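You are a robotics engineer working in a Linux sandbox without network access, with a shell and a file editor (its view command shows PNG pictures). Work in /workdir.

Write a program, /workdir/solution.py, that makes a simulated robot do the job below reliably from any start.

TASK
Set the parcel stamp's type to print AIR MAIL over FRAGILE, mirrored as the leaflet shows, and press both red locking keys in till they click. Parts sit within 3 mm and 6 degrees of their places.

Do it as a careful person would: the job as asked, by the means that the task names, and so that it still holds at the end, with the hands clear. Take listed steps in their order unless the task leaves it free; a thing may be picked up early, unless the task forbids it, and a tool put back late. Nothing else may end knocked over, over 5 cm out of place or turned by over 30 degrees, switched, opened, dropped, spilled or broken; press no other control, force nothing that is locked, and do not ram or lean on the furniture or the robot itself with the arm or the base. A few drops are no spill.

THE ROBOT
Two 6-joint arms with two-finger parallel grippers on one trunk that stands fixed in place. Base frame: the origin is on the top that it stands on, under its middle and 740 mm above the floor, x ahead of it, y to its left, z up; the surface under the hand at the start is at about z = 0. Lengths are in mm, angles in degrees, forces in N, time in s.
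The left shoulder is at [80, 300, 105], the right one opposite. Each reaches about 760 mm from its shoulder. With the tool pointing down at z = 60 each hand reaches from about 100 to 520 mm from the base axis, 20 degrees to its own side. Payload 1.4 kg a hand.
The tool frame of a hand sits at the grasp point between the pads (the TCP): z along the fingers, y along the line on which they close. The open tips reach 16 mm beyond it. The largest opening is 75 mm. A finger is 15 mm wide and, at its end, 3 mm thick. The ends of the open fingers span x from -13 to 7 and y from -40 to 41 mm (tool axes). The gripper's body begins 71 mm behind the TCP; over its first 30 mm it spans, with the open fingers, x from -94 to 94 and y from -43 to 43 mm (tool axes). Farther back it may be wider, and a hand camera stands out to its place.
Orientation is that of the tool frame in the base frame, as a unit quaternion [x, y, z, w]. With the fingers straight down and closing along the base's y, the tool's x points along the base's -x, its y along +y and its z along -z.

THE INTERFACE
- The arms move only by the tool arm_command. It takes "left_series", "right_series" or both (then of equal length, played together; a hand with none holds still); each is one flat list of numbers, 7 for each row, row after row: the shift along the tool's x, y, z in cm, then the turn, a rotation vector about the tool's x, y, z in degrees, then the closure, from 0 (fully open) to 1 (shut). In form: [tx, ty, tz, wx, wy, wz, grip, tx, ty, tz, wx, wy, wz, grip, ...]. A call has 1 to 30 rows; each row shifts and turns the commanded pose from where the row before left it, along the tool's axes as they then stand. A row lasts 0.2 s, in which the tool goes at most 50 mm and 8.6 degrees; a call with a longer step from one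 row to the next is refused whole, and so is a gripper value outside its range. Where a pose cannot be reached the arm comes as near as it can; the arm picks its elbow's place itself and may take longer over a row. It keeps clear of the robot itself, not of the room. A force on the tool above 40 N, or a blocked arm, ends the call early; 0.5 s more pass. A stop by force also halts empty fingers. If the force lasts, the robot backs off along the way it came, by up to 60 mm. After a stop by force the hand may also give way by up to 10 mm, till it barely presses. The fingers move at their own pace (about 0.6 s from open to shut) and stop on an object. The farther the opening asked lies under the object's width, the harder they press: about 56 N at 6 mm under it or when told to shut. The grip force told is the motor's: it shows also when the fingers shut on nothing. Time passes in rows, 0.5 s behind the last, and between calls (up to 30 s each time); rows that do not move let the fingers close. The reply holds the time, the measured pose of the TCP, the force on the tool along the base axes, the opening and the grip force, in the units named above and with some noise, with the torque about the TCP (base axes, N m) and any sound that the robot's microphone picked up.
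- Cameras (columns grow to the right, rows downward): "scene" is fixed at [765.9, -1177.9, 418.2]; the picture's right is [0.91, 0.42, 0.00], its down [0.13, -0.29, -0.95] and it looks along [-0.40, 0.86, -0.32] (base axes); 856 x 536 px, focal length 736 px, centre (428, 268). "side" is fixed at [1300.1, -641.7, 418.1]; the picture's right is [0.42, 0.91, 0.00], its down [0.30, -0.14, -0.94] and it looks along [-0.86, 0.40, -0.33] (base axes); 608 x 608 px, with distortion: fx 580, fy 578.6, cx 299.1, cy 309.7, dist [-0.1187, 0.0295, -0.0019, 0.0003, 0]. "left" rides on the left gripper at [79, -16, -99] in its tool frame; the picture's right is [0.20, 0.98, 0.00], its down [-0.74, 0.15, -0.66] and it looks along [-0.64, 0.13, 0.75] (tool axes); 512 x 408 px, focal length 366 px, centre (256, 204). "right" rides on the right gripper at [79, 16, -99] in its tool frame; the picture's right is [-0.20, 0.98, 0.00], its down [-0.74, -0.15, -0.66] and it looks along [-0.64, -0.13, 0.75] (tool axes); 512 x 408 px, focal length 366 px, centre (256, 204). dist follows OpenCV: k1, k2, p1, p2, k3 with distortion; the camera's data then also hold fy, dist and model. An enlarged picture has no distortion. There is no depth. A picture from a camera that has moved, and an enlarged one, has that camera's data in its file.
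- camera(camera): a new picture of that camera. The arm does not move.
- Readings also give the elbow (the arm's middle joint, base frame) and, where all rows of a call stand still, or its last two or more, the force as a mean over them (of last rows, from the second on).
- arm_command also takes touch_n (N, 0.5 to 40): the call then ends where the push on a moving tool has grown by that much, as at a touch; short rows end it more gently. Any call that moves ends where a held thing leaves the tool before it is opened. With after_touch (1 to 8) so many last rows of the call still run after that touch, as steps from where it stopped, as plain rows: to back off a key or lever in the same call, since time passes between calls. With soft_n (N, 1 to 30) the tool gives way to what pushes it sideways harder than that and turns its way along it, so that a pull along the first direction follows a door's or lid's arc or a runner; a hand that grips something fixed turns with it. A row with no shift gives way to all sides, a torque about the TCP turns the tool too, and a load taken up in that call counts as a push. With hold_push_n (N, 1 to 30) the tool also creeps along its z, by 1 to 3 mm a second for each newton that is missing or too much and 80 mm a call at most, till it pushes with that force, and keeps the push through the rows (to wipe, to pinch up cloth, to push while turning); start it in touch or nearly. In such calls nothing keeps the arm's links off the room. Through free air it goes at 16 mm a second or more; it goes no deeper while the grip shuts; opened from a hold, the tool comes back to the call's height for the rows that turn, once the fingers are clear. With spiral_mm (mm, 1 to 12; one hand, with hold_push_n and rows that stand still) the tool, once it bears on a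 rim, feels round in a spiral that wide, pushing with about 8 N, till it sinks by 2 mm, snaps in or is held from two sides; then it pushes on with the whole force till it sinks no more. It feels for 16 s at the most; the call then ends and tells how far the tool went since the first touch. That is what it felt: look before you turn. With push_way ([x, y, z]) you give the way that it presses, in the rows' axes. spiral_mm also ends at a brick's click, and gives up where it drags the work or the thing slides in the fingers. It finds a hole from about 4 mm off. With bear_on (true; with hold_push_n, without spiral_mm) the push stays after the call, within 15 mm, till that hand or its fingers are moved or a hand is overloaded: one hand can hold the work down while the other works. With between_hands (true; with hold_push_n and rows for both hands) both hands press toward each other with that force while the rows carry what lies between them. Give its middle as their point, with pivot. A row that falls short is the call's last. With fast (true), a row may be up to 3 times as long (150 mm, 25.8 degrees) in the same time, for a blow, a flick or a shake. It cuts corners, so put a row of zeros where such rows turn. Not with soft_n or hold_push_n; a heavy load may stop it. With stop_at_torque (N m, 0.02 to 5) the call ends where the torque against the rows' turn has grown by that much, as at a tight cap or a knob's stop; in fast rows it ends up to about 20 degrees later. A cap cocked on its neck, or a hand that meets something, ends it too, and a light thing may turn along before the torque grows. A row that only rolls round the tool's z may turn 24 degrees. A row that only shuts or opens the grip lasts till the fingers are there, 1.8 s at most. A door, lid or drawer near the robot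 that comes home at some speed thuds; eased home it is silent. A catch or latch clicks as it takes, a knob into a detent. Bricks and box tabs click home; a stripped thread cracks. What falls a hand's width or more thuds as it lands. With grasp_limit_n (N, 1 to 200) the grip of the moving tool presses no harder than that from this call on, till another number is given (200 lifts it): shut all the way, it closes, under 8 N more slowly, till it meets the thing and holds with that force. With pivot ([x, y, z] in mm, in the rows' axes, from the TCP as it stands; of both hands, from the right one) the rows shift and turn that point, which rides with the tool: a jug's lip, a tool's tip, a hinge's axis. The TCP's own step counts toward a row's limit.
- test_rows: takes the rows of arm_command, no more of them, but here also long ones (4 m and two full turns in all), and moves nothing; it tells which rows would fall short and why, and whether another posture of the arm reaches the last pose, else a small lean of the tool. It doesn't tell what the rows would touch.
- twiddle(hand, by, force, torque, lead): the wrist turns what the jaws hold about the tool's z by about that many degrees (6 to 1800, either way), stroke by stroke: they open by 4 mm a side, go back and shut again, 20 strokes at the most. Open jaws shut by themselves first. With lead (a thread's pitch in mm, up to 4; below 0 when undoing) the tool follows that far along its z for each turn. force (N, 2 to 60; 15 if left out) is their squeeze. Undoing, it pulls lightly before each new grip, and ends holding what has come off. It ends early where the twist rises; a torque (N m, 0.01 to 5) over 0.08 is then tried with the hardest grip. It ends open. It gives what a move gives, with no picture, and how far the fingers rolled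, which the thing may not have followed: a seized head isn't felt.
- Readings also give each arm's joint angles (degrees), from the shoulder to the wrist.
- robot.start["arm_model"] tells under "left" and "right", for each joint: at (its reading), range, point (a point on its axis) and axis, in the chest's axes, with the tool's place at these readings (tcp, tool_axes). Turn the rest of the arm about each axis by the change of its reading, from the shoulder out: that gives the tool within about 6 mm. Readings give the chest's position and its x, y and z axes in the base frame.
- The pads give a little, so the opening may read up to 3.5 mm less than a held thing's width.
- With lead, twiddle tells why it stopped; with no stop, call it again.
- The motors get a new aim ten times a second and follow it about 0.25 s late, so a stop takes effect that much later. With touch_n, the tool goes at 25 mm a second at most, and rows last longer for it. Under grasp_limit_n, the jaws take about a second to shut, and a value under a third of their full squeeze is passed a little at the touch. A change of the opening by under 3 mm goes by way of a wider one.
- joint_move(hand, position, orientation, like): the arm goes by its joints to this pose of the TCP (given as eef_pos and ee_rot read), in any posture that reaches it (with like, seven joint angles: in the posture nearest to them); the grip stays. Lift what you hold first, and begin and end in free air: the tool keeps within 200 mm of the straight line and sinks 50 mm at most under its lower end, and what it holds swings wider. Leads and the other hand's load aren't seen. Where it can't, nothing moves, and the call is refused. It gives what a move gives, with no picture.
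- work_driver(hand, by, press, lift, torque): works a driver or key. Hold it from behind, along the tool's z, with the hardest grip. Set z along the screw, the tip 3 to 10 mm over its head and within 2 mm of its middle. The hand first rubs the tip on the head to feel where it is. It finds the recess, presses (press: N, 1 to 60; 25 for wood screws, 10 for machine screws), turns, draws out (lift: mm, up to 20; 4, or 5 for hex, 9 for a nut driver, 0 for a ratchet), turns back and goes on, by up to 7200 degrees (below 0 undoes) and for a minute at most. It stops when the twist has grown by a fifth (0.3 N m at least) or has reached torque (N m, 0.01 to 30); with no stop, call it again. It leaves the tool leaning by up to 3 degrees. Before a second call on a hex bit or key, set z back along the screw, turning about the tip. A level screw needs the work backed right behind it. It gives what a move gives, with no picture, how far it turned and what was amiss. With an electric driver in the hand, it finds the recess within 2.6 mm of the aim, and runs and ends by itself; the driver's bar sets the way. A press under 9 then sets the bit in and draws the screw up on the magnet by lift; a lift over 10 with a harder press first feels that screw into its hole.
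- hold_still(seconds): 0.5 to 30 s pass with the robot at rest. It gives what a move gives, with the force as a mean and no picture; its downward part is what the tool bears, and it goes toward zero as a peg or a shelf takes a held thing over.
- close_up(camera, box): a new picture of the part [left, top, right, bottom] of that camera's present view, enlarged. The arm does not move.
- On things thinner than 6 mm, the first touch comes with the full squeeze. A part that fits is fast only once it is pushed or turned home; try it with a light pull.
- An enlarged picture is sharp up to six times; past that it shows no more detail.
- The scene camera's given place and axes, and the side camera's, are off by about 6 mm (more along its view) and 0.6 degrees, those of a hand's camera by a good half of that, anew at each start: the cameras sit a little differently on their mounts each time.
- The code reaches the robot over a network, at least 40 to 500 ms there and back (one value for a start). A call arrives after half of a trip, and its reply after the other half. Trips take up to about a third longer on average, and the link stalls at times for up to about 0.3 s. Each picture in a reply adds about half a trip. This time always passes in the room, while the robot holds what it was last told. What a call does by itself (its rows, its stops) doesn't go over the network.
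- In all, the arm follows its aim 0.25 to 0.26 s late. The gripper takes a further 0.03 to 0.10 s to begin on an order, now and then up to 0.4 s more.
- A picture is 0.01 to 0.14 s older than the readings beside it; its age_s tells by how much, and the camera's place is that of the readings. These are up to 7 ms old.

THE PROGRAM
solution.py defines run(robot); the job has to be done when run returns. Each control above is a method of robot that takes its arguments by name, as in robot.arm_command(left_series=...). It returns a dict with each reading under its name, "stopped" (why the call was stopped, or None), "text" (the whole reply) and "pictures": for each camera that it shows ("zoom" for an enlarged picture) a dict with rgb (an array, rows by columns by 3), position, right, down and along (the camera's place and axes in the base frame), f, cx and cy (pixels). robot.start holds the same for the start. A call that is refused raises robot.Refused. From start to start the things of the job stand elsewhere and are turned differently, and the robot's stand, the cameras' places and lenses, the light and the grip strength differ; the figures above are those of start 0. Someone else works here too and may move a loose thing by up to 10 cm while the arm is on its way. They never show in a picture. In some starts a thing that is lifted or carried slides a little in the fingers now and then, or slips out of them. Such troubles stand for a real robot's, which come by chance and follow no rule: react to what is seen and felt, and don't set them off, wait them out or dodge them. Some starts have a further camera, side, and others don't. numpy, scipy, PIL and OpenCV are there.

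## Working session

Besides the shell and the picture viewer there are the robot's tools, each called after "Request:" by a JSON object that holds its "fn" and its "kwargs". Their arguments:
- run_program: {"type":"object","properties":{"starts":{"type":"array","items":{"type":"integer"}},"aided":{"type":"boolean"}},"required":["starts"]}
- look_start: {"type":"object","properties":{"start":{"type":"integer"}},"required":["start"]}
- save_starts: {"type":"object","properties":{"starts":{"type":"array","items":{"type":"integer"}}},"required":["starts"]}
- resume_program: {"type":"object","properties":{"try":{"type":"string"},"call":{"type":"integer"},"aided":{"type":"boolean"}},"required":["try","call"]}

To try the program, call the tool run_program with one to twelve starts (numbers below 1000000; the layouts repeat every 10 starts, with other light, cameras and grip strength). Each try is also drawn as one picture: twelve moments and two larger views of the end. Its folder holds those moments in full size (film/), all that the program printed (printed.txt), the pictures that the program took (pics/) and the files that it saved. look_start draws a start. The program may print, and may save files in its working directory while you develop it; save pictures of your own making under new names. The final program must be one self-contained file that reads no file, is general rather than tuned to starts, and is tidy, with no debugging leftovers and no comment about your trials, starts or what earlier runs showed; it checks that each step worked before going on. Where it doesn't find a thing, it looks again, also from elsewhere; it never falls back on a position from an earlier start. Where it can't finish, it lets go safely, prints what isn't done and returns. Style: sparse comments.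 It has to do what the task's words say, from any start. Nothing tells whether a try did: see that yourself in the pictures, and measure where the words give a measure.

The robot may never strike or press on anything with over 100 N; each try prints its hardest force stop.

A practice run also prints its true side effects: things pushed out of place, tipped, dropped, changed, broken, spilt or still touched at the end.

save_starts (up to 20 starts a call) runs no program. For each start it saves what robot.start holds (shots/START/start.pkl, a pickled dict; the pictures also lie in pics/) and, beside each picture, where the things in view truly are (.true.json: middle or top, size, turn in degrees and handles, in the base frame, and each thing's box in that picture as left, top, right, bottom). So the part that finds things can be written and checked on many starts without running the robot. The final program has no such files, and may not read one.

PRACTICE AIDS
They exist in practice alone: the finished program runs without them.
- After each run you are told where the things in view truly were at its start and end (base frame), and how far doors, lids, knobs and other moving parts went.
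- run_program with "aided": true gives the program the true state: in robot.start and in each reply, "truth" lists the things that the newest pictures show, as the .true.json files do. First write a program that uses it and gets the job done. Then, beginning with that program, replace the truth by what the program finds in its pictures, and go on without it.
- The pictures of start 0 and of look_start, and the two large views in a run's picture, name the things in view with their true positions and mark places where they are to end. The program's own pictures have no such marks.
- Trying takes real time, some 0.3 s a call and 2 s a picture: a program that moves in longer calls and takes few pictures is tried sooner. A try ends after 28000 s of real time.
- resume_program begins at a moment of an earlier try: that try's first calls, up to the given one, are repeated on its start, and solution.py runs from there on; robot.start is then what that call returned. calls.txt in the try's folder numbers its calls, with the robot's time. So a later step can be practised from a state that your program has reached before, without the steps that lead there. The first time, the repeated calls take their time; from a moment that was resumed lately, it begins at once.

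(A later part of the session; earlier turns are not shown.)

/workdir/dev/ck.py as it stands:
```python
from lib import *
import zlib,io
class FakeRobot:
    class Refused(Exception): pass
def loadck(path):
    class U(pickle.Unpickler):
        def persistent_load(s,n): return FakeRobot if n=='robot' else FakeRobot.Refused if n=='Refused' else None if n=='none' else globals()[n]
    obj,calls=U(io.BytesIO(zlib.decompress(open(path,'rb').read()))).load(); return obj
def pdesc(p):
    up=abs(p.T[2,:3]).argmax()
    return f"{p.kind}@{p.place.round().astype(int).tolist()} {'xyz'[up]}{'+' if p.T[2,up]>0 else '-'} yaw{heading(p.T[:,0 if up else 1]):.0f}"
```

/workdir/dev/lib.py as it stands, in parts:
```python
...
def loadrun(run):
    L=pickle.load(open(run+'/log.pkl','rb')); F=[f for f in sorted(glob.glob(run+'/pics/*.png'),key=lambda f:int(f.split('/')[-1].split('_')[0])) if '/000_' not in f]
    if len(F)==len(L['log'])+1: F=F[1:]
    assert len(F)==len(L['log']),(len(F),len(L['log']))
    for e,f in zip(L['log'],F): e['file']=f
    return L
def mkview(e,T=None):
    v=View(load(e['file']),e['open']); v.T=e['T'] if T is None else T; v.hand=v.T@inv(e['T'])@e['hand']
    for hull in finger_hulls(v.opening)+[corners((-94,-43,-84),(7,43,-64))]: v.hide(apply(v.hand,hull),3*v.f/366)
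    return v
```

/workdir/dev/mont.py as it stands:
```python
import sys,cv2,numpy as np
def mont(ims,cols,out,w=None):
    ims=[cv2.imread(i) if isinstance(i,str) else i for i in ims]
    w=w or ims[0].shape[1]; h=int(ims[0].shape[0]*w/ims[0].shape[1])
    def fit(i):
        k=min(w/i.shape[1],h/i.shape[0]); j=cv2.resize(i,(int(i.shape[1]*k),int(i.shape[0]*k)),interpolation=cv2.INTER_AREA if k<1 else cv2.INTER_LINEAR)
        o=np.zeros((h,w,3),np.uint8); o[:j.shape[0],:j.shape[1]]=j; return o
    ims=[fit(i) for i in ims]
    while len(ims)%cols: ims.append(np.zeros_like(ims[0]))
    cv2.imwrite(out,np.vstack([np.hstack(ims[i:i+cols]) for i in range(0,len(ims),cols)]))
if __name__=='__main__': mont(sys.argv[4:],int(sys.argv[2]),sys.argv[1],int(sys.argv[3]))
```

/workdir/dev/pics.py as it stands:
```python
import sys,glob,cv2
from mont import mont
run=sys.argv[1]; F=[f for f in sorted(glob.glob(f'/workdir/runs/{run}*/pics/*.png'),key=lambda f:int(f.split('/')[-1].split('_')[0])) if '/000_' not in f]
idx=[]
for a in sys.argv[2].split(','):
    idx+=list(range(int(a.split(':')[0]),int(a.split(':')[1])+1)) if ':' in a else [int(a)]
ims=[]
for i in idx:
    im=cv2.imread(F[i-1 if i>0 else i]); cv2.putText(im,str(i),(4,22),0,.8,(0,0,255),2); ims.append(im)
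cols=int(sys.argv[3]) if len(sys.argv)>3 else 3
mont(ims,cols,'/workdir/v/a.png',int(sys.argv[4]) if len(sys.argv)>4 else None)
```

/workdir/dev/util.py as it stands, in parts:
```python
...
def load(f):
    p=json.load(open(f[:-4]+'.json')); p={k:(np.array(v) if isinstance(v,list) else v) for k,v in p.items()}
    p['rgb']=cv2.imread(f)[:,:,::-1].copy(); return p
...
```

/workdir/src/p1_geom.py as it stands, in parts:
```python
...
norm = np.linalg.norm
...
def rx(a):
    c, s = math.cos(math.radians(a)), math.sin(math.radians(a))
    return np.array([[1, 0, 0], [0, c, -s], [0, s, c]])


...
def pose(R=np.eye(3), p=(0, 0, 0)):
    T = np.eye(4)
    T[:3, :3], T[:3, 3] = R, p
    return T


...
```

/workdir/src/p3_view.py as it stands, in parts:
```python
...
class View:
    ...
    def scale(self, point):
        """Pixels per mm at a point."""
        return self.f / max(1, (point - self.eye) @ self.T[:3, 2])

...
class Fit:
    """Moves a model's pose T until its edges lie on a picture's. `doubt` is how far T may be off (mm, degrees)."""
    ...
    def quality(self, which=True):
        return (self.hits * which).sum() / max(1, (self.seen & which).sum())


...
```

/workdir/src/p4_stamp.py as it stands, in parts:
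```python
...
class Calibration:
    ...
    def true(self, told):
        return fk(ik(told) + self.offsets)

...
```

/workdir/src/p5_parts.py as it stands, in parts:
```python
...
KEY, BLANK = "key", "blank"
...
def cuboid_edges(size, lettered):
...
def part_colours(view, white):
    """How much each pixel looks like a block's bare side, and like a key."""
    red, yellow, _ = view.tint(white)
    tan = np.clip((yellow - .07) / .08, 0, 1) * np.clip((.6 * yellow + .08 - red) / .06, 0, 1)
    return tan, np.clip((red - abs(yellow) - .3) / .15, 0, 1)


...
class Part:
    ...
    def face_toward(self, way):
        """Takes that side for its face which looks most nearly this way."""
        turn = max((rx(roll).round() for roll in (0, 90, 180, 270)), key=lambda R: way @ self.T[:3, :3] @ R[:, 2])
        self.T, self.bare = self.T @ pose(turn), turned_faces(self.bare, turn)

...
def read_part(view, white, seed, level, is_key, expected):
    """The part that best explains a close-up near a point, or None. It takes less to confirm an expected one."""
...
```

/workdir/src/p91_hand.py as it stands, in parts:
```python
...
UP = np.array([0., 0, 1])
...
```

```bash
cd /workdir; f=runs/038_start41/printed.txt; grep -v -E "TEXT" $f | awk '/c474 /,/c631 /' | grep -v -E "reread True|plan|find " | cut -c1-140; sed -n 1,105p src/p4_stamp.py
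```

```text
[142 c486 100s] check_hold 1.77 18.9 [-1.3  0.  17.7] [ 0.  0. 89.]
[143 c490 100s] check_hold 1.74 18.9 [-1.1  0.2 17.6] [-1. -0. 88.]
[144 c491 101s] measure True 0.82 [ 1.2 -0.7 -0.4] -45.0 side+1
[144 c495 101s] slide -55.9 [-56.5  20.3  14.7] F [-2. -3. -1.]
[144 c496 101s] press [-55.9  20. ] h 3.37 [-56.3  19.9] F 8.9
[144 c499 101s] slide -46.4 [-52.2  19.6   2.3] F [-5. -1.  5.]
[145 c502 101s] measure True 0.79 [ 0.9 -0.7 -0.1] -44.93 side+1
[145 c502 101s] stands L True [-6.4 -0.1  0.1] q 0.7
[149 c517 102s] check_hold 1.7 12.9 [-3.5 -0.7 18.2] [-0. 89.  1.]
[150 c520 103s] check_hold 1.39 12.9 [-2.6 -0.8 17.5] [-0. 75. 15.]
[150 c523 103s] put_down key@[357, -394, 10] y+ yaw-14
[154 c536 104s] check_hold 1.5 13.2 [ 0.9  0.1 16.6] [-0. 87. -3.]
[155 c539 104s] check_hold 1.78 13.2 [ 0.4  0.1 17.2] [ 0. 10. 80.]
[155 c542 104s] put_down key@[357, -392, 10] z+ yaw46
[160 c556 105s] reread False key@[357, -392, 8] y- yaw46 -1.7
[160 c557 105s] !! SETBACK the part is not between the fingers
[160 c558 105s] recover None
[164 c571 106s] check_hold 1.69 18.8 [ 1.2 -0.3 18.1] [-0.  0. 89.]
[165 c575 106s] check_hold 1.37 18.8 [ 1.5 -0.3 17.8] [ 1. -0. 88.]
[166 c576 106s] measure True 0.62 [-0.3  0.7  1.3] -44.97 side+1
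[166 c581 106s] slide -62.4 [-62.9  20.3  13.8] F [-1. -2. -1.]
[166 c583 106s] press [-62.4  20. ] h 9.41 [-62.4  20.3] F 21.8
[166 c587 107s] slide -59.4 [-60.6  19.7  13.9] F [ 0.  0. -1.]
[166 c589 107s] press [-59.4  20. ] h 9.15 [-59.7  18.5] F 21.5
[166 c593 107s] slide -60.4 [-60.3  18.2  13.3] F [ 1. -1. -1.]
[166 c597 107s] press [-60.4  18.2] h 8.23 [-59.4  18. ] F 18.9
[166 c600 107s] slide -60.4 [-60.7  19.4  13.8] F [1. 2. 0.]
[166 c604 107s] press [-60.4  21.8] h 8.22 [-60.9  19.5] F 19.1
[166 c609 107s] slide -64.4 [-64.5  20.3  14.7] F [3. 2. 1.]
[166 c612 107s] press [-64.4  20. ] h 7.87 [-64.3  19.6] F 20.5
[166 c616 107s] slide -56.4 [-58.3  19.5  13.3] F [-4. -6. -1.]
[166 c620 107s] press [-56.4  20. ] h 8.34 [-57.9  19. ] F 17.7
[166 c620 107s] !! SETBACK the part does not go into the channel
[167 c624 107s] check_hold 1.64 19.0 [ 1.5 -0.2 17.6] [-1.  0. 88.]
[167 c627 107s] put_down key@[429, -443, 10] z+ yaw61
[168 c630 108s] review_stamp [ 400.2 -247.1   76. ] []
[168 c630 108s] recover None


# ---------------------------------------------------------------- the stamp and the leaflet

# The stamp's frame lies in the middle of its top: x along the rows, y toward the long row.
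STAMP_TOP, STAMP_HALF = 76, (85.3, 40)
CHANNEL_DEPTH, CHANNEL_WIDTH = 8, 20.8
CHAMFERS = (2, 1.2)  # of the middle rail and the outer ones
CHANNELS = ((20, 72.6), (-20, 64.4))  # middle line, half length
STAMP_BOXES = (((-85.5, -40, -20), (85.5, 40, 0)), ((-99, -53, -STAMP_TOP), (99, 53, -10)))
LEAFLET_HALF, LEAFLET_HEIGHT, LEAFLET_LEAN = 210, 300, 60
UNKNOWN = (0, 0, 0)


def stamp_edges(eye):
    (length, width), edges = STAMP_HALF, []
    for s in (-1, 1):
        edges += [((-length, s * width, 0), (length, s * width, 0), UNKNOWN),
                  ((s * length, -width, 0), (s * length, width, 0), UNKNOWN)]
        for middle, half in CHANNELS:
            y = middle + s * CHANNEL_WIDTH / 2
            for a, b, inward in np.array([((-half, y, 0), (half, y, 0), (0, -s, 0)),
                                          ((s * half, middle - 9, 0), (s * half, middle + 9, 0), (-s, 0, 0))]):
                edges.append((a, b, inward))
                if (eye - a) @ inward > .25 * eye[2]:
                    trim, floor = 3 * (b - a) / norm(b - a), (0, 0, -CHANNEL_DEPTH)
                    edges.append((a + trim + floor, b - trim + floor, -inward))
    return np.array(edges, float)


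def rail_edges(eye):
    """The stamp as it shows from close by, where the chamfers of its rails stand out."""
    (length, width), edges = STAMP_HALF, []
    walls = [(middle + s * CHANNEL_WIDTH / 2, -s, half) for middle, half in CHANNELS for s in (-1, 1)]
    for y, way, half in walls + [(s * width, s, length) for s in (-1, 1)]:
        chamfer = CHAMFERS[abs(y) > 20]
        lines = [(y - way * chamfer, 0, way)]
        if (eye[1] - y) * way > -.6 * eye[2]:
            lines.append((y, -chamfer, way * ((eye[1] - y) * way > 0 and half < length)))
        edges += [((-half, y, z), (half, y, z), (0, dark, 0)) for y, z, dark in lines]
    ends = stamp_edges(eye)
    return np.vstack([edges, ends[ends[:, 0, 0] == ends[:, 1, 0]]])


def fit_rails(view, T, parts):
    """The best close fit near a pose of the stamp and the parts set in it."""
    px = view.scale(view.on_level(np.array(view.free.shape[::-1]) / 2, STAMP_TOP))
    plates = [(*apply(part.T, [(x, side * 10.1, 10.9) for x in (-7, 7)]), (0, side, 0))
              for part in parts if part.kind in STROKES for side in (-1, 1)]
    points, along, dark = dots(np.vstack([rail_edges(apply(inv(T), view.eye))] + [[plate] for plate in plates]), 2.5)
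    edges = np.stack([points - along, points + along, dark], 1)
    if parts:
        boxes = Boxes([(part.T, -part.size / 2 - (2, .5, 0), part.size / 2 + (2, .5, 0)) for part in parts])
        edges = edges[~boxes.screens(apply(inv(T), view.eye), points)]
    fits = [Fit(view, T @ shift(0, y, z), lambda eye: edges, [max(2, px * mm) for mm in (1.5, 1, .7, .5)], 2.5,
                (1.2, 2, 1, .2, .2, .6), T[:3, :3], max(1, .35 * px))
            for y, z in itertools.product((0, -1.6, 1.6, -3.2, 3.2), (0, -2.5, 2.5))]
    return max(fits, key=lambda fit: fit.hits.sum() * (1 - norm(apply(inv(T), fit.T[:3, 3])[::2]) ** 2 / 400))


def stamp_merit(fit):
    across = abs(fit.along[:, 1]) > .5
    return ((fit.hits - .4 * fit.seen) * (1 + 2 * across)).sum()


def fully_seen(fit):
    across = abs(fit.along[:, 1]) > .5
    return fit.quality() > .65 and fit.quality(across) > .7 and fit.seen.mean() > .6 and fit.seen[across].mean() > .5


def wood_patch(view, white):
    """Pixels of the largest dark brown patch."""
    red, yellow, _ = view.tint(white)
    wood = ((red > .2) & (red < .9) & (yellow > 0) & (yellow < red)).astype(np.uint8) & view.free
    count, labels, stats, _ = cv2.connectedComponentsWithStats(cv2.morphologyEx(wood, cv2.MORPH_OPEN, np.ones((5, 5))))
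    if count < 2:
        return np.zeros((0, 2), int)
    return np.argwhere(labels == 1 + stats[1:, cv2.CC_STAT_AREA].argmax())[:, ::-1]


def grain_heading(view, patch):
    """The heading of the edges in a patch on the stamp's top, modulo 90 degrees."""
    gx, gy = (cv2.Sobel(view.log[..., 1], cv2.CV_32F, i, 1 - i)[patch[:, 1], patch[:, 0]] for i in (1, 0))
    size = np.hypot(gx, gy) + 1e-6
    way = view.on_level(patch + np.c_[-gy, gx] / size[:, None], STAMP_TOP) - view.on_level(patch, STAMP_TOP)
    return np.degrees(np.angle(np.minimum(size, .5) ** 2 @ np.exp(4j * np.arctan2(way[:, 1], way[:, 0])))) / 4


def search_stamp(view, guesses, span):
    """The best fit of the empty stamp within `span` mm of some guessed poses."""
    support, tries = EdgeMap(view, view.log.sum(2) * .6, 5).support, []
    grid = np.array(list(itertools.product(np.arange(-span, span + 1, 3.5), np.arange(-span, span + 1, 3.), [0])))
    for T in guesses:
        points, along, dark = (a @ T[:3, :3].T for a in dots(stamp_edges(apply(inv(T), view.eye)), 14))
        for farther in (.93, .965, 1, 1.035, 1.07):
            places = view.eye + (apply(T, grid) - view.eye) * farther
            strength, seen = support(places[:, None] + points, along, dark)
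            score = (strength - .3 * seen).sum(1)
            tries.append((score.max(), pose(T[:3, :3], places[score.argmax()])))
    tries.sort(key=lambda t: -t[0])
    fits = [Fit(view, T, stamp_edges, (8, 6, 4, 3, 2, 2), 4, [30] * 3 + [10] * 3) for _, T in tries[:2 + len(guesses)]]
    return max(fits, key=stamp_merit)


def leaflet_corners():
```

```bash
cd /workdir/dev; python3 pics.py 038_start41 135,143,144,145,164,165,166,168 4 400
```

```text
(no output)
```

View /workdir/v/a.png

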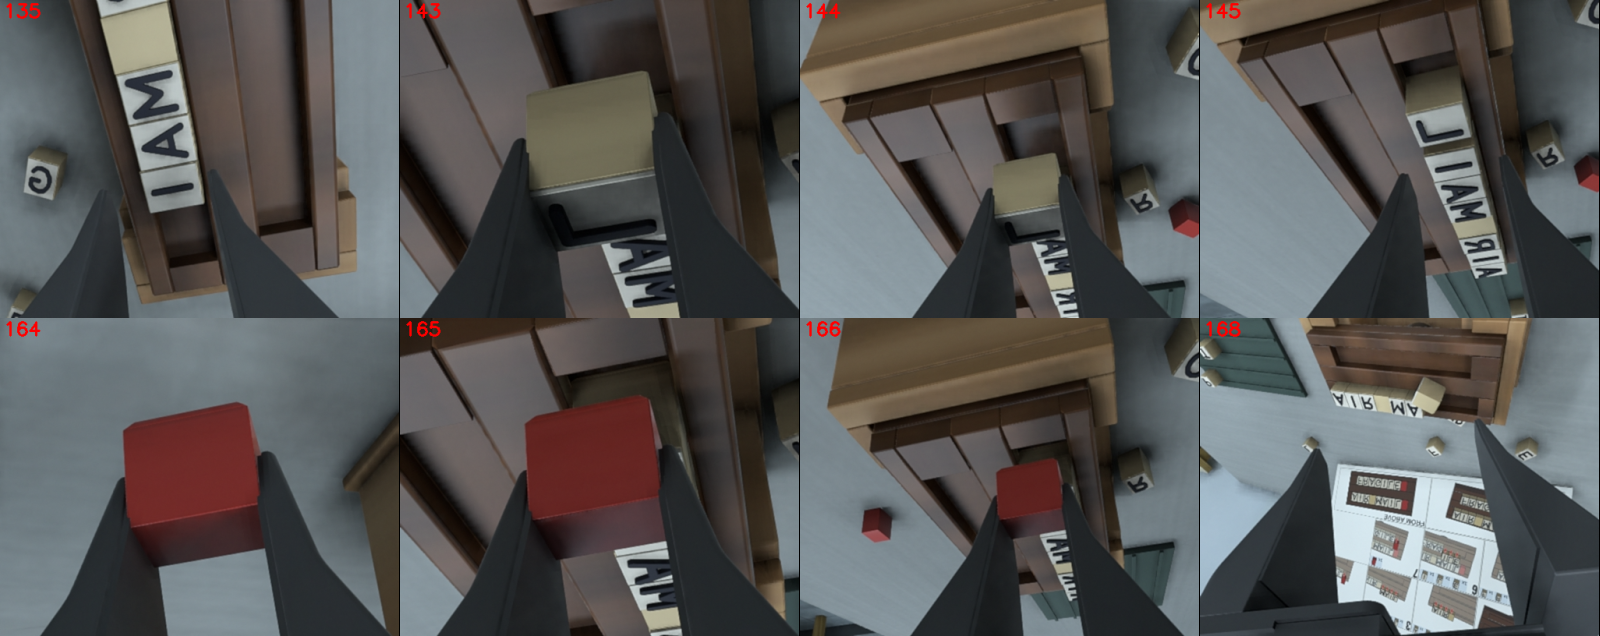

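```bash
cd /workdir; f=runs/038_start41/printed.txt; grep -E "reread .* key" $f | cut -c1-100 | head -24; python3 - <<'E'
import json,glob
for s in range(10):
    seen={}
    for f in glob.glob(f'/workdir/shots/{s}/pics/*.true.json')+glob.glob(f'/workdir/shots/{s+10}/pics/*.true.json'):
        t=json.load(open(f)); t=t if isinstance(t,list) else t.get('things',t)
        for x in t:
            if 'block' in x['name'] or 'key' in x['name']: seen[tuple(x['centre'])]=x
    print(s,len(seen),[(x['name'][:9],x['centre'],x['tilt']) for x in seen.values() if x['tilt']>2 or x['centre'][2]>13])
E
grep -E "slide" runs/036_start44/printed.txt runs/038_start4*/printed.txt | awk '{k=$5-0; print}' | grep -E " [0-5]\.[0-9]?\] F|  [0-5]\. \] F| -[0-9]\.[0-9]?\] F" | cut -d: -f2- | cut -c1-80 | head -50
```

```text
[146 c507 102s] reread True key@[536, -244, 8] y+ yaw91 -2.5
[148 c513 102s] reread True key@[537, -244, 8] y+ yaw91 -2.2
[151 c527 103s] reread True key@[358, -391, 10] y+ yaw-14 -0.3
[153 c532 104s] reread True key@[359, -391, 10] y+ yaw-14 -0.1
[156 c546 104s] reread True key@[357, -388, 5] y- yaw47 -4.6
[158 c551 105s] reread True key@[357, -392, 8] y- yaw46 -1.7
[160 c556 105s] reread False key@[357, -392, 8] y- yaw46 -1.7
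[161 c562 105s] reread True key@[511, -366, 7] z+ yaw76 -3.2
[163 c567 106s] reread True key@[512, -363, 8] z+ yaw76 -2.6
[169 c634 108s] reread True key@[357, -393, 8] z+ yaw45 -2.1
[172 c640 109s] reread True key@[355, -390, 9] y- yaw46 -1.3
[174 c645 109s] reread True key@[356, -391, 10] y- yaw46 -0.6
[176 c650 109s] reread False key@[356, -391, 10] y- yaw46 -0.6
[177 c656 110s] reread False key@[429, -443, 10] z+ yaw61 0.0
[180 c663 110s] reread True key@[356, -392, 9] y- yaw46 -0.7
[183 c669 110s] reread True key@[358, -397, 8] y- yaw36 -1.6
[186 c684 111s] reread True key@[353, -399, 8] y+ yaw-13 -2.4
[189 c690 112s] reread True key@[351, -399, 10] y+ yaw-13 -0.5
[192 c696 112s] reread True key@[352, -398, 9] y+ yaw-13 -0.7
[195 c716 134s] reread True key@[428, -446, 7] y+ yaw61 -2.6
[198 c722 135s] reread False key@[428, -446, 7] y+ yaw61 -2.6
[199 c728 136s] reread True key@[428, -445, 5] y+ yaw61 -4.6
[202 c734 137s] reread True key@[430, -443, 6] x- yaw150 -0.6
[203 c740 137s] reread True key@[350, -394, 6] y- yaw33 -4.0
0 17 [('letter a ', [253.0, -107.0, 21.0], 11)]
1 16 []
2 16 []
3 17 []
4 16 []
5 16 [('letter m ', [505.0, -464.0, 8.0], 90), ('letter l ', [651.0, -584.0, 8.0], 90), ('letter g ', [224.0, -156.0, 10.0], 90)]
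6 16 [('letter i ', [164.0, 29.0, 8.0], 90), ('letter r ', [578.0, -371.0, 21.0], 8)]
7 16 [('letter e ', [47.0, -114.0, 10.0], 90), ('locking k', [622.0, -608.0, 10.0], 90)]
8 16 [('letter f ', [126.0, 95.0, 10.0], 90)]
9 16 [('locking k', [274.0, -552.0, 19.0], 3)]
[70 c181 21s] slide 65.6 [65.7 18.9  2.1] F [-4. -5.  1.]
[77 c215 23s] slide 49.6 [49.9 18.5  2.1] F [-4. -2.  2.]
[91 c274 27s] slide 33.6 [32.6 20.   1.3] F [-4. -4.  5.]
[107 c354 54s] slide 17.6 [16.6 19.3  1.5] F [-2. -4.  0.]
[114 c389 56s] slide 1.6 [ 0.5 19.5  1.3] F [-4. -3.  3.]
[121 c420 58s] slide -14.4 [-16.7  19.1   2.5] F [-3. -3.  3.]
[128 c454 60s] slide -30.4 [-30.5  18.8   1.7] F [-4. -3.  3.]
[140 c508 65s] slide -46.4 [-47.   19.7   1.5] F [-4. -3.  1.]
[150 c549 69s] slide -66.6 [-65.   20.1   1.4] F [2. 1. 5.]
[161 c607 73s] slide 57.4 [ 56.1 -20.4   1.2] F [-5. -2.  4.]
[173 c661 78s] slide 41.4 [ 39.9 -20.3   0.2] F [-3. -3.  1.]
[74 c187 32s] slide 65.6 [61.4 18.7  2.6] F [-5. -3.  2.]
[81 c216 35s] slide 49.6 [49.8 19.   2.1] F [-5. -4.  4.]
[88 c251 38s] slide 33.6 [27.9 19.1  2. ] F [-5. -3.  4.]
[105 c312 49s] slide 17.6 [12.6 19.   2.5] F [-5. -2.  3.]
[120 c383 77s] slide 1.6 [-4.8 18.9  2.8] F [-5. -3.  4.]
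[127 c416 79s] slide -14.4 [-15.4  18.8   0.8] F [-5. -4.  2.]
[134 c451 81s] slide -30.4 [-31.6  18.9   0.9] F [-6. -4.  5.]
[144 c499 101s] slide -46.4 [-52.2  19.6   2.3] F [-5. -1.  5.]
[77 c206 40s] slide 65.6 [62.6 19.3  2.4] F [-4. -1.  2.]
[84 c240 43s] slide 49.6 [47.  18.3  0.8] F [-5. -2.  4.]
[91 c275 46s] slide 33.6 [29.2 18.1  0.8] F [-6. -0.  7.]
[101 c324 54s] slide 17.6 [15.9 17.5  1.4] F [-5. -1.  4.]
[108 c355 58s] slide 1.6 [-0.2 18.6  1.1] F [-5. -2.  8.]
[116 c386 61s] slide -14.4 [-15.5  19.4   0.7] F [-3. -0. 11.]
[123 c418 63s] slide -30.4 [-37.1  18.9   0.6] F [-6. -0. 14.]
[138 c492 67s] slide -46.4 [-53.7  19.2   1.5] F [-7. -1. 10.]
[145 c525 70s] slide -66.6 [-63.6  19.8   5.6] F [ 1. -0. 10.]
[155 c585 72s] slide 57.4 [ 57.4 -20.5   0.3] F [-4. -1.  4.]
```

```bash
cd /workdir/dev; python3 pics.py 038_start41 146,148,149,150,151,153,156,158,159,160,161,163 4 400
```

```text
(no output)
```

View /workdir/v/a.png

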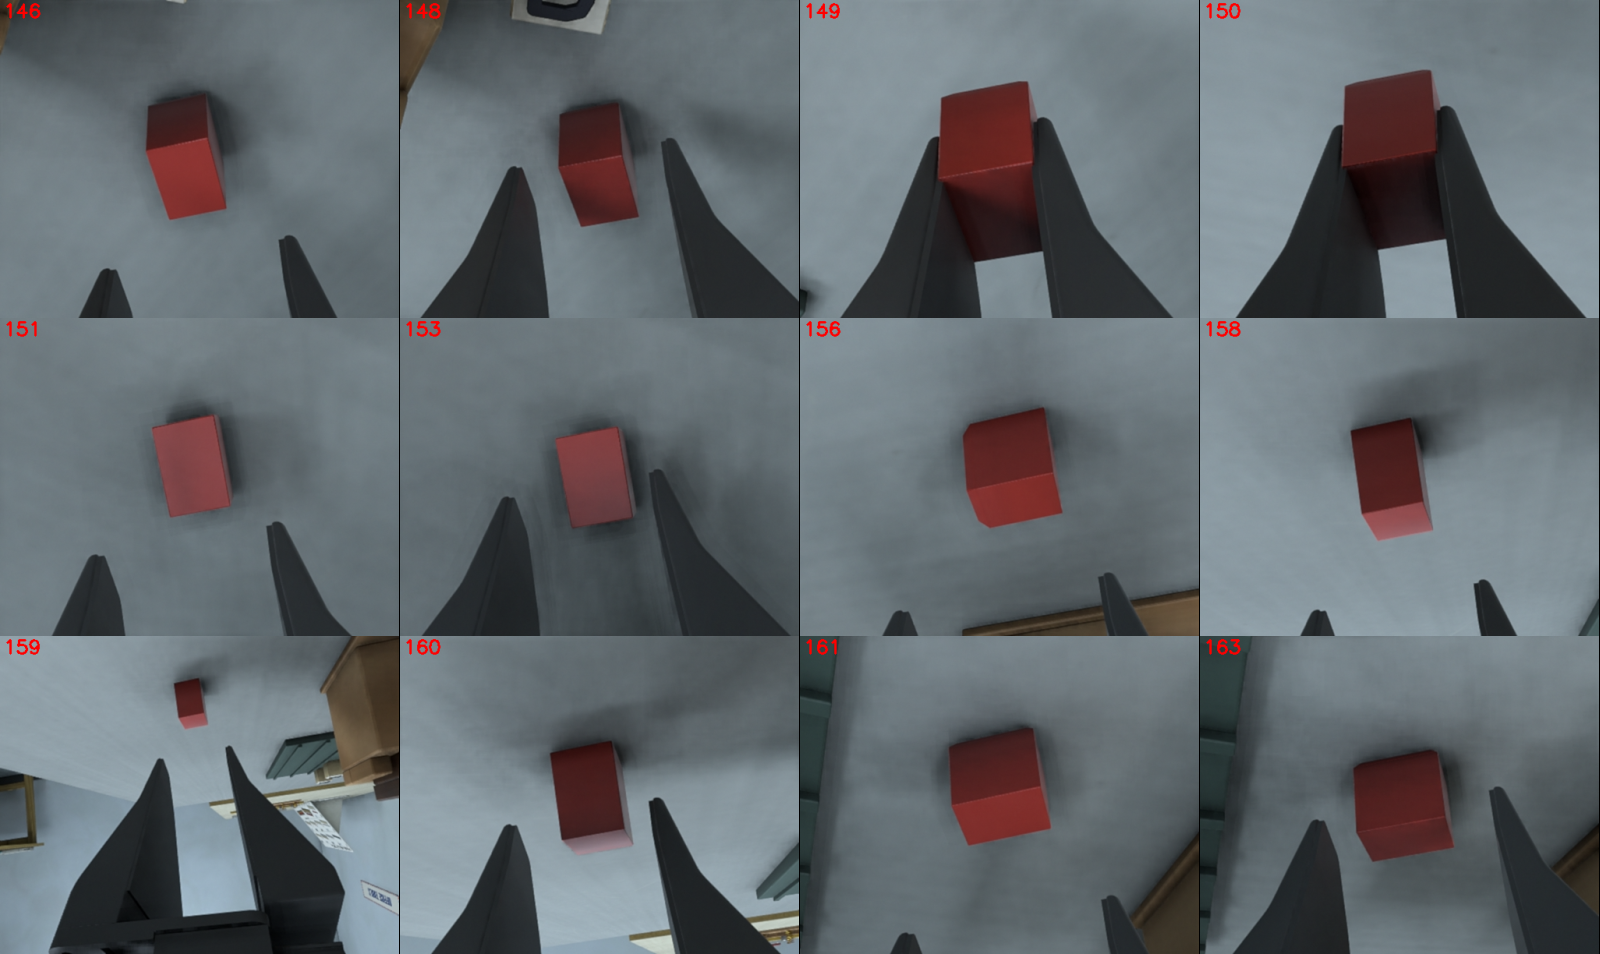

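```bash
cd /workdir/dev; export OMP_NUM_THREADS=1; cat > t_foot4.py <<'E'
from ck import *
import re
def merits(view,white,part):
    colour, px = cv2.GaussianBlur(part_colours(view, white)[part.kind == KEY], (0, 0), 1.5), view.scale(part.place)
    r={}
    for roll in (0,90,180,270):
        T=part.T@pose(rx(roll))
        fit = Fit(view, T, cuboid_edges(part.size, False), [max(2.5, px * mm) for mm in (2, 1.4, 1, .7, .5)], 1.2,(4, 4, 4, 1, 1, 3), near=max(.7, .15 * px), colour=colour)
        r[roll]=fit.quality()
    return r
for run in sys.argv[1:]:
    L=loadrun('../runs/'+run)
    for l in open(f'../runs/{run}/printed.txt'):
        m=re.match(r'\[(\d+) c\d+ \d+s\] reread True (key|blank)@(\[.*?\]) (..)',l)
        if not m: continue
        v=mkview(L['log'][int(m[1])-1]); seed=np.array(eval(m[3]),float)
        p=read_part(v,L['white'],seed,0,m[2]=='key',True)
        if p is None or norm(p.place-v.eye)>230: continue
        p.kind=m[2]; p.face_toward(UP)
        way=(v.eye-p.place)/norm(v.eye-p.place); r=merits(v,L['white'],p)
        print(run,m[1],m[2],m[3],m[4],'cosx %.2f up %.2f'%(abs(way@p.T[:3,0]),way[2]),' '.join('%.2f'%x for x in r.values()),' lead %+.2f'%(r[0]-max(r[90],r[270])))
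E
python3 t_foot4.py 031_start39 036_start44 037_start44 038_start43 038_start41 2>&1 | cut -c1-120
```

```text
031_start39 96 blank [292, -376, 11] z+ cosx 0.59 up 0.80 0.95 0.71 0.94 0.71  lead +0.24
031_start39 98 blank [293, -375, 11] z+ cosx 0.70 up 0.71 0.92 0.68 0.90 0.68  lead +0.24
031_start39 131 key [169, -239, 7] z+ cosx 0.41 up 0.90 0.97 0.81 0.99 0.79  lead +0.17
031_start39 133 key [169, -238, 7] z+ cosx 0.54 up 0.83 0.96 0.81 0.95 0.80  lead +0.15
031_start39 209 key [293, -555, 21] z+ cosx 0.58 up 0.81 0.84 0.69 0.83 0.83  lead +0.01
031_start39 211 key [293, -555, 21] z+ cosx 0.69 up 0.72 0.93 0.77 0.83 0.79  lead +0.14
036_start44 94 blank [782, -244, 14] z+ cosx 0.74 up 0.39 0.83 0.66 0.86 0.78  lead +0.05
036_start44 96 blank [783, -244, 14] z+ cosx 0.78 up 0.19 0.90 0.68 0.87 0.81  lead +0.09
036_start44 97 blank [776, -229, 14] z+ cosx 0.91 up 0.30 0.81 0.61 0.64 0.69  lead +0.12
036_start44 100 blank [646, -261, 12] z+ cosx 0.94 up 0.32 0.96 0.64 0.83 0.70  lead +0.26
036_start44 102 blank [645, -261, 12] z+ cosx 0.80 up 0.58 0.95 0.66 0.82 0.71  lead +0.24
036_start44 104 blank [645, -261, 12] z+ cosx 0.89 up 0.45 0.95 0.71 0.82 0.71  lead +0.24
036_start44 145 key [313, -462, 8] z+ cosx 0.73 up 0.66 0.99 0.83 0.87 0.84  lead +0.16
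036_start44 147 key [314, -461, 9] z+ cosx 0.82 up 0.56 0.99 0.83 0.74 0.82  lead +0.16
037_start44 17 key [758, -363, 13] z+ cosx 0.22 up 0.32 0.74 0.68 0.51 0.61  lead +0.05
037_start44 19 key [757, -362, 13] z+ cosx 0.04 up 0.18 0.56 0.59 0.61 0.56  lead -0.02
037_start44 20 key [669, -303, 10] z+ cosx 0.11 up 0.49 0.99 0.97 0.82 0.98  lead +0.01
037_start44 22 key [668, -306, 11] z+ cosx 0.12 up 0.34 0.95 0.62 0.73 0.67  lead +0.28
037_start44 25 key [403, -441, 8] z+ cosx 0.72 up 0.67 0.97 0.75 0.87 0.83  lead +0.14
037_start44 27 key [403, -442, 8] z+ cosx 0.74 up 0.66 0.99 0.80 0.87 0.83  lead +0.16
038_start43 96 blank [209, -401, 11] z+ cosx 0.75 up 0.66 0.88 0.61 0.82 0.64  lead +0.24
038_start43 98 blank [209, -402, 11] z+ cosx 0.83 up 0.55 0.95 0.70 0.81 0.70  lead +0.25
038_start43 140 key [428, -439, 7] z+ cosx 0.71 up 0.68 0.99 0.83 0.87 0.82  lead +0.16
038_start43 142 key [428, -438, 7] z+ cosx 0.80 up 0.58 0.99 0.83 0.83 0.77  lead +0.16
038_start41 100 blank [437, -434, 9] z+ cosx 0.64 up 0.76 0.83 0.70 0.86 0.69  lead +0.13
038_start41 102 blank [437, -436, 9] z+ cosx 0.73 up 0.67 0.89 0.61 0.82 0.68  lead +0.21
038_start41 146 key [536, -244, 8] y+ cosx 0.12 up 0.82 0.67 0.77 0.67 0.67  lead -0.11
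038_start41 148 key [537, -244, 8] y+ cosx 0.13 up 0.73 0.66 0.78 0.64 0.60  lead -0.12
038_start41 151 key [358, -391, 10] y+ cosx 0.10 up 0.99 0.99 0.99 0.99 0.99  lead -0.00
038_start41 153 key [359, -391, 10] y+ cosx 0.11 up 0.99 0.99 0.99 0.99 0.99  lead -0.00
038_start41 156 key [357, -388, 5] y- cosx 0.72 up 0.68 0.82 0.82 0.47 0.99  lead -0.17
038_start41 158 key [357, -392, 8] y- cosx 0.09 up 0.42 0.82 0.92 0.71 0.92  lead -0.10
038_start41 161 key [511, -366, 7] z+ cosx 0.70 up 0.69 0.99 0.83 0.87 0.83  lead +0.16
038_start41 163 key [512, -363, 8] z+ cosx 0.81 up 0.56 0.97 0.83 0.80 0.76  lead +0.15
038_start41 169 key [357, -393, 8] z+ cosx 0.11 up 0.44 0.82 0.60 0.68 0.58  lead +0.22
038_start41 172 key [355, -390, 9] y- cosx 0.26 up 0.96 0.65 0.57 0.75 0.82  lead -0.17
038_start41 174 key [356, -391, 10] y- cosx 0.12 up 0.35 0.53 0.79 0.67 0.80  lead -0.26
038_start41 180 key [356, -392, 9] y- cosx 0.12 up 0.36 0.54 0.80 0.70 0.87  lead -0.33
038_start41 183 key [358, -397, 8] y- cosx 0.02 up 0.19 0.63 0.67 0.66 0.64  lead -0.04
038_start41 186 key [353, -399, 8] y+ cosx 0.42 up 0.89 0.74 0.65 0.73 0.97  lead -0.23
038_start41 189 key [351, -399, 10] y+ cosx 0.11 up 0.99 0.99 0.55 0.99 0.99  lead +0.00
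038_start41 192 key [352, -398, 9] y+ cosx 0.13 up 0.99 0.99 0.99 0.99 0.99  lead -0.00
038_start41 195 key [428, -446, 7] y+ cosx 0.74 up 0.75 0.59 0.46 0.61 0.52  lead +0.07
038_start41 199 key [428, -445, 5] y+ cosx 0.53 up 0.83 0.93 0.94 0.99 0.77  lead -0.01
038_start41 202 key [430, -443, 6] x- cosx 0.64 up 0.74 0.97 0.80 0.90 0.83  lead +0.14
038_start41 203 key [350, -394, 6] y- cosx 0.71 up 0.68 0.82 0.81 0.63 0.99  lead -0.17
038_start41 205 key [348, -395, 9] z+ cosx 0.11 up 0.35 0.81 0.76 0.67 0.67  lead +0.05
038_start41 207 key [347, -397, 9] z+ cosx 0.09 up 0.99 0.99 0.95 0.99 0.99  lead -0.00
038_start41 216 key [429, -445, 7] z+ cosx 0.79 up 0.58 0.80 0.74 0.87 0.75  lead +0.05
038_start41 219 key [431, -441, 5] x- cosx 0.36 up 0.36 0.65 0.68 0.62 0.80  lead -0.16
038_start41 220 key [428, -445, 8] z+ cosx 0.89 up 0.40 0.77 0.74 0.64 0.63  lead +0.03
038_start41 223 key [427, -447, 8] z+ cosx 0.41 up 0.90 0.91 0.93 0.94 0.79  lead -0.02
038_start41 226 key [428, -446, 7] z+ cosx 0.52 up 0.84 0.98 0.94 0.99 0.58  lead +0.03
038_start41 235 key [344, -397, 11] y- cosx 0.73 up 0.68 0.74 0.72 0.60 0.99  lead -0.25
038_start41 238 key [349, -396, 9] y- cosx 0.08 up 0.36 0.81 0.87 0.78 0.82  lead -0.06
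038_start41 241 key [284, -321, 8] y+ cosx 0.53 up 0.83 0.80 0.99 0.99 0.75  lead -0.18
038_start41 244 key [285, -321, 8] z+ cosx 0.62 up 0.76 0.99 0.83 0.88 0.83  lead +0.16
```

```bash
cd /workdir/dev; python3 pics.py 038_start41 168,177,178,179,195,196,197,202 4 400; grep -v -E "TEXT|recover None" ../runs/038_start41/printed.txt | awk '/c650 /,/c740 /' | cut -c1-120 | head -60
```

```text
[176 c650 109s] reread False key@[356, -391, 10] y- yaw46 -0.6
[176 c651 109s] !! SETBACK the part is not between the fingers
[176 c652 109s] find key key@[429, -443, 10] z+ yaw61
[176 c653 110s] plan key rank0 final=True b-0.29 p-12>-12 o36 e1.8
[177 c656 110s] reread False key@[429, -443, 10] z+ yaw61 0.0
[177 c656 110s] lose key@[429, -443, 10] z+ yaw61
[179 c658 110s] !! SETBACK the part is not where it was
[179 c659 110s] find key key@[356, -391, 10] y- yaw46
[179 c660 110s] plan key rank0 final=False b0.91 p48>-25 o30 e2.0
[180 c663 110s] reread True key@[356, -392, 9] y- yaw46 -0.7
[182 c666 110s] plan key rank0 final=False b0.91 p48>-25 o30 e2.0
[183 c669 110s] reread True key@[358, -397, 8] y- yaw36 -1.6
[184 c674 111s] check_hold 1.57 13.2 [ 1.5 -0.3 14.7] [ -0. -88.   1.]
[185 c677 111s] check_hold 1.61 13.2 [ 3.5  0.1 11.4] [ -0. -17.  73.]
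[185 c680 111s] put_down key@[354, -393, 10] z+ yaw-14
[185 c680 111s] find key key@[354, -393, 10] z+ yaw-14
[185 c681 111s] plan key rank0 final=True b-0.15 p0>0 o36 e1.7
[186 c684 111s] reread True key@[353, -399, 8] y+ yaw-13 -2.4
[188 c687 112s] plan key rank0 final=False b0.91 p-25>48 o30 e2.0
[189 c690 112s] reread True key@[351, -399, 10] y+ yaw-13 -0.5
[191 c693 112s] plan key rank0 final=False b0.91 p-25>48 o30 e2.0
[192 c696 112s] reread True key@[352, -398, 9] y+ yaw-13 -0.7
[193 c700 113s] check_hold 1.19 13.1 [ 0.6  0.3 14. ] [-0. 85.  5.]
[194 c703 113s] check_hold 1.57 13.1 [ 0.3  0.3 14.1] [-0. 11. 78.]
[194 c706 113s] put_down key@[349, -400, 10] z+ yaw32
[194 c706 113s] find key key@[429, -444, 12] x- yaw151
[194 c713 134s] plan key rank2 final=False b0.06 p20>20 o37 e2.0 LOOSE skew2 [-24.  28.  90.  59.  70. -82.] [-140.    0
[195 c716 134s] reread True key@[428, -446, 7] y+ yaw61 -2.6
[196 c717 134s] reread False None@[438, -434, 11] z+ yaw61 0.0
[197 c719 135s] plan key rank1 final=False b0.00 p25>25 o36 e2.0
[198 c722 135s] reread False key@[428, -446, 7] y+ yaw61 -2.6
[198 c723 135s] !! SETBACK the part is not between the fingers
[198 c724 135s] find key key@[428, -446, 7] y+ yaw61
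[198 c725 136s] plan key rank1 final=False b0.00 p10>10 o36 e1.9
[199 c728 136s] reread True key@[428, -445, 5] y+ yaw61 -4.6
[200 c729 136s] reread False None@[438, -434, 11] z+ yaw61 0.0
[201 c731 137s] plan key rank1 final=False b0.00 p10>10 o36 e1.8
[202 c734 137s] reread True key@[430, -443, 6] x- yaw150 -0.6
[202 c735 137s] !! SETBACK the part does not lie as it seemed
[202 c736 137s] find key key@[349, -400, 10] z+ yaw32
[202 c737 137s] plan key rank0 final=True b0.15 p24>24 o36 e2.0
[203 c740 137s] reread True key@[350, -394, 6] y- yaw33 -4.0
```

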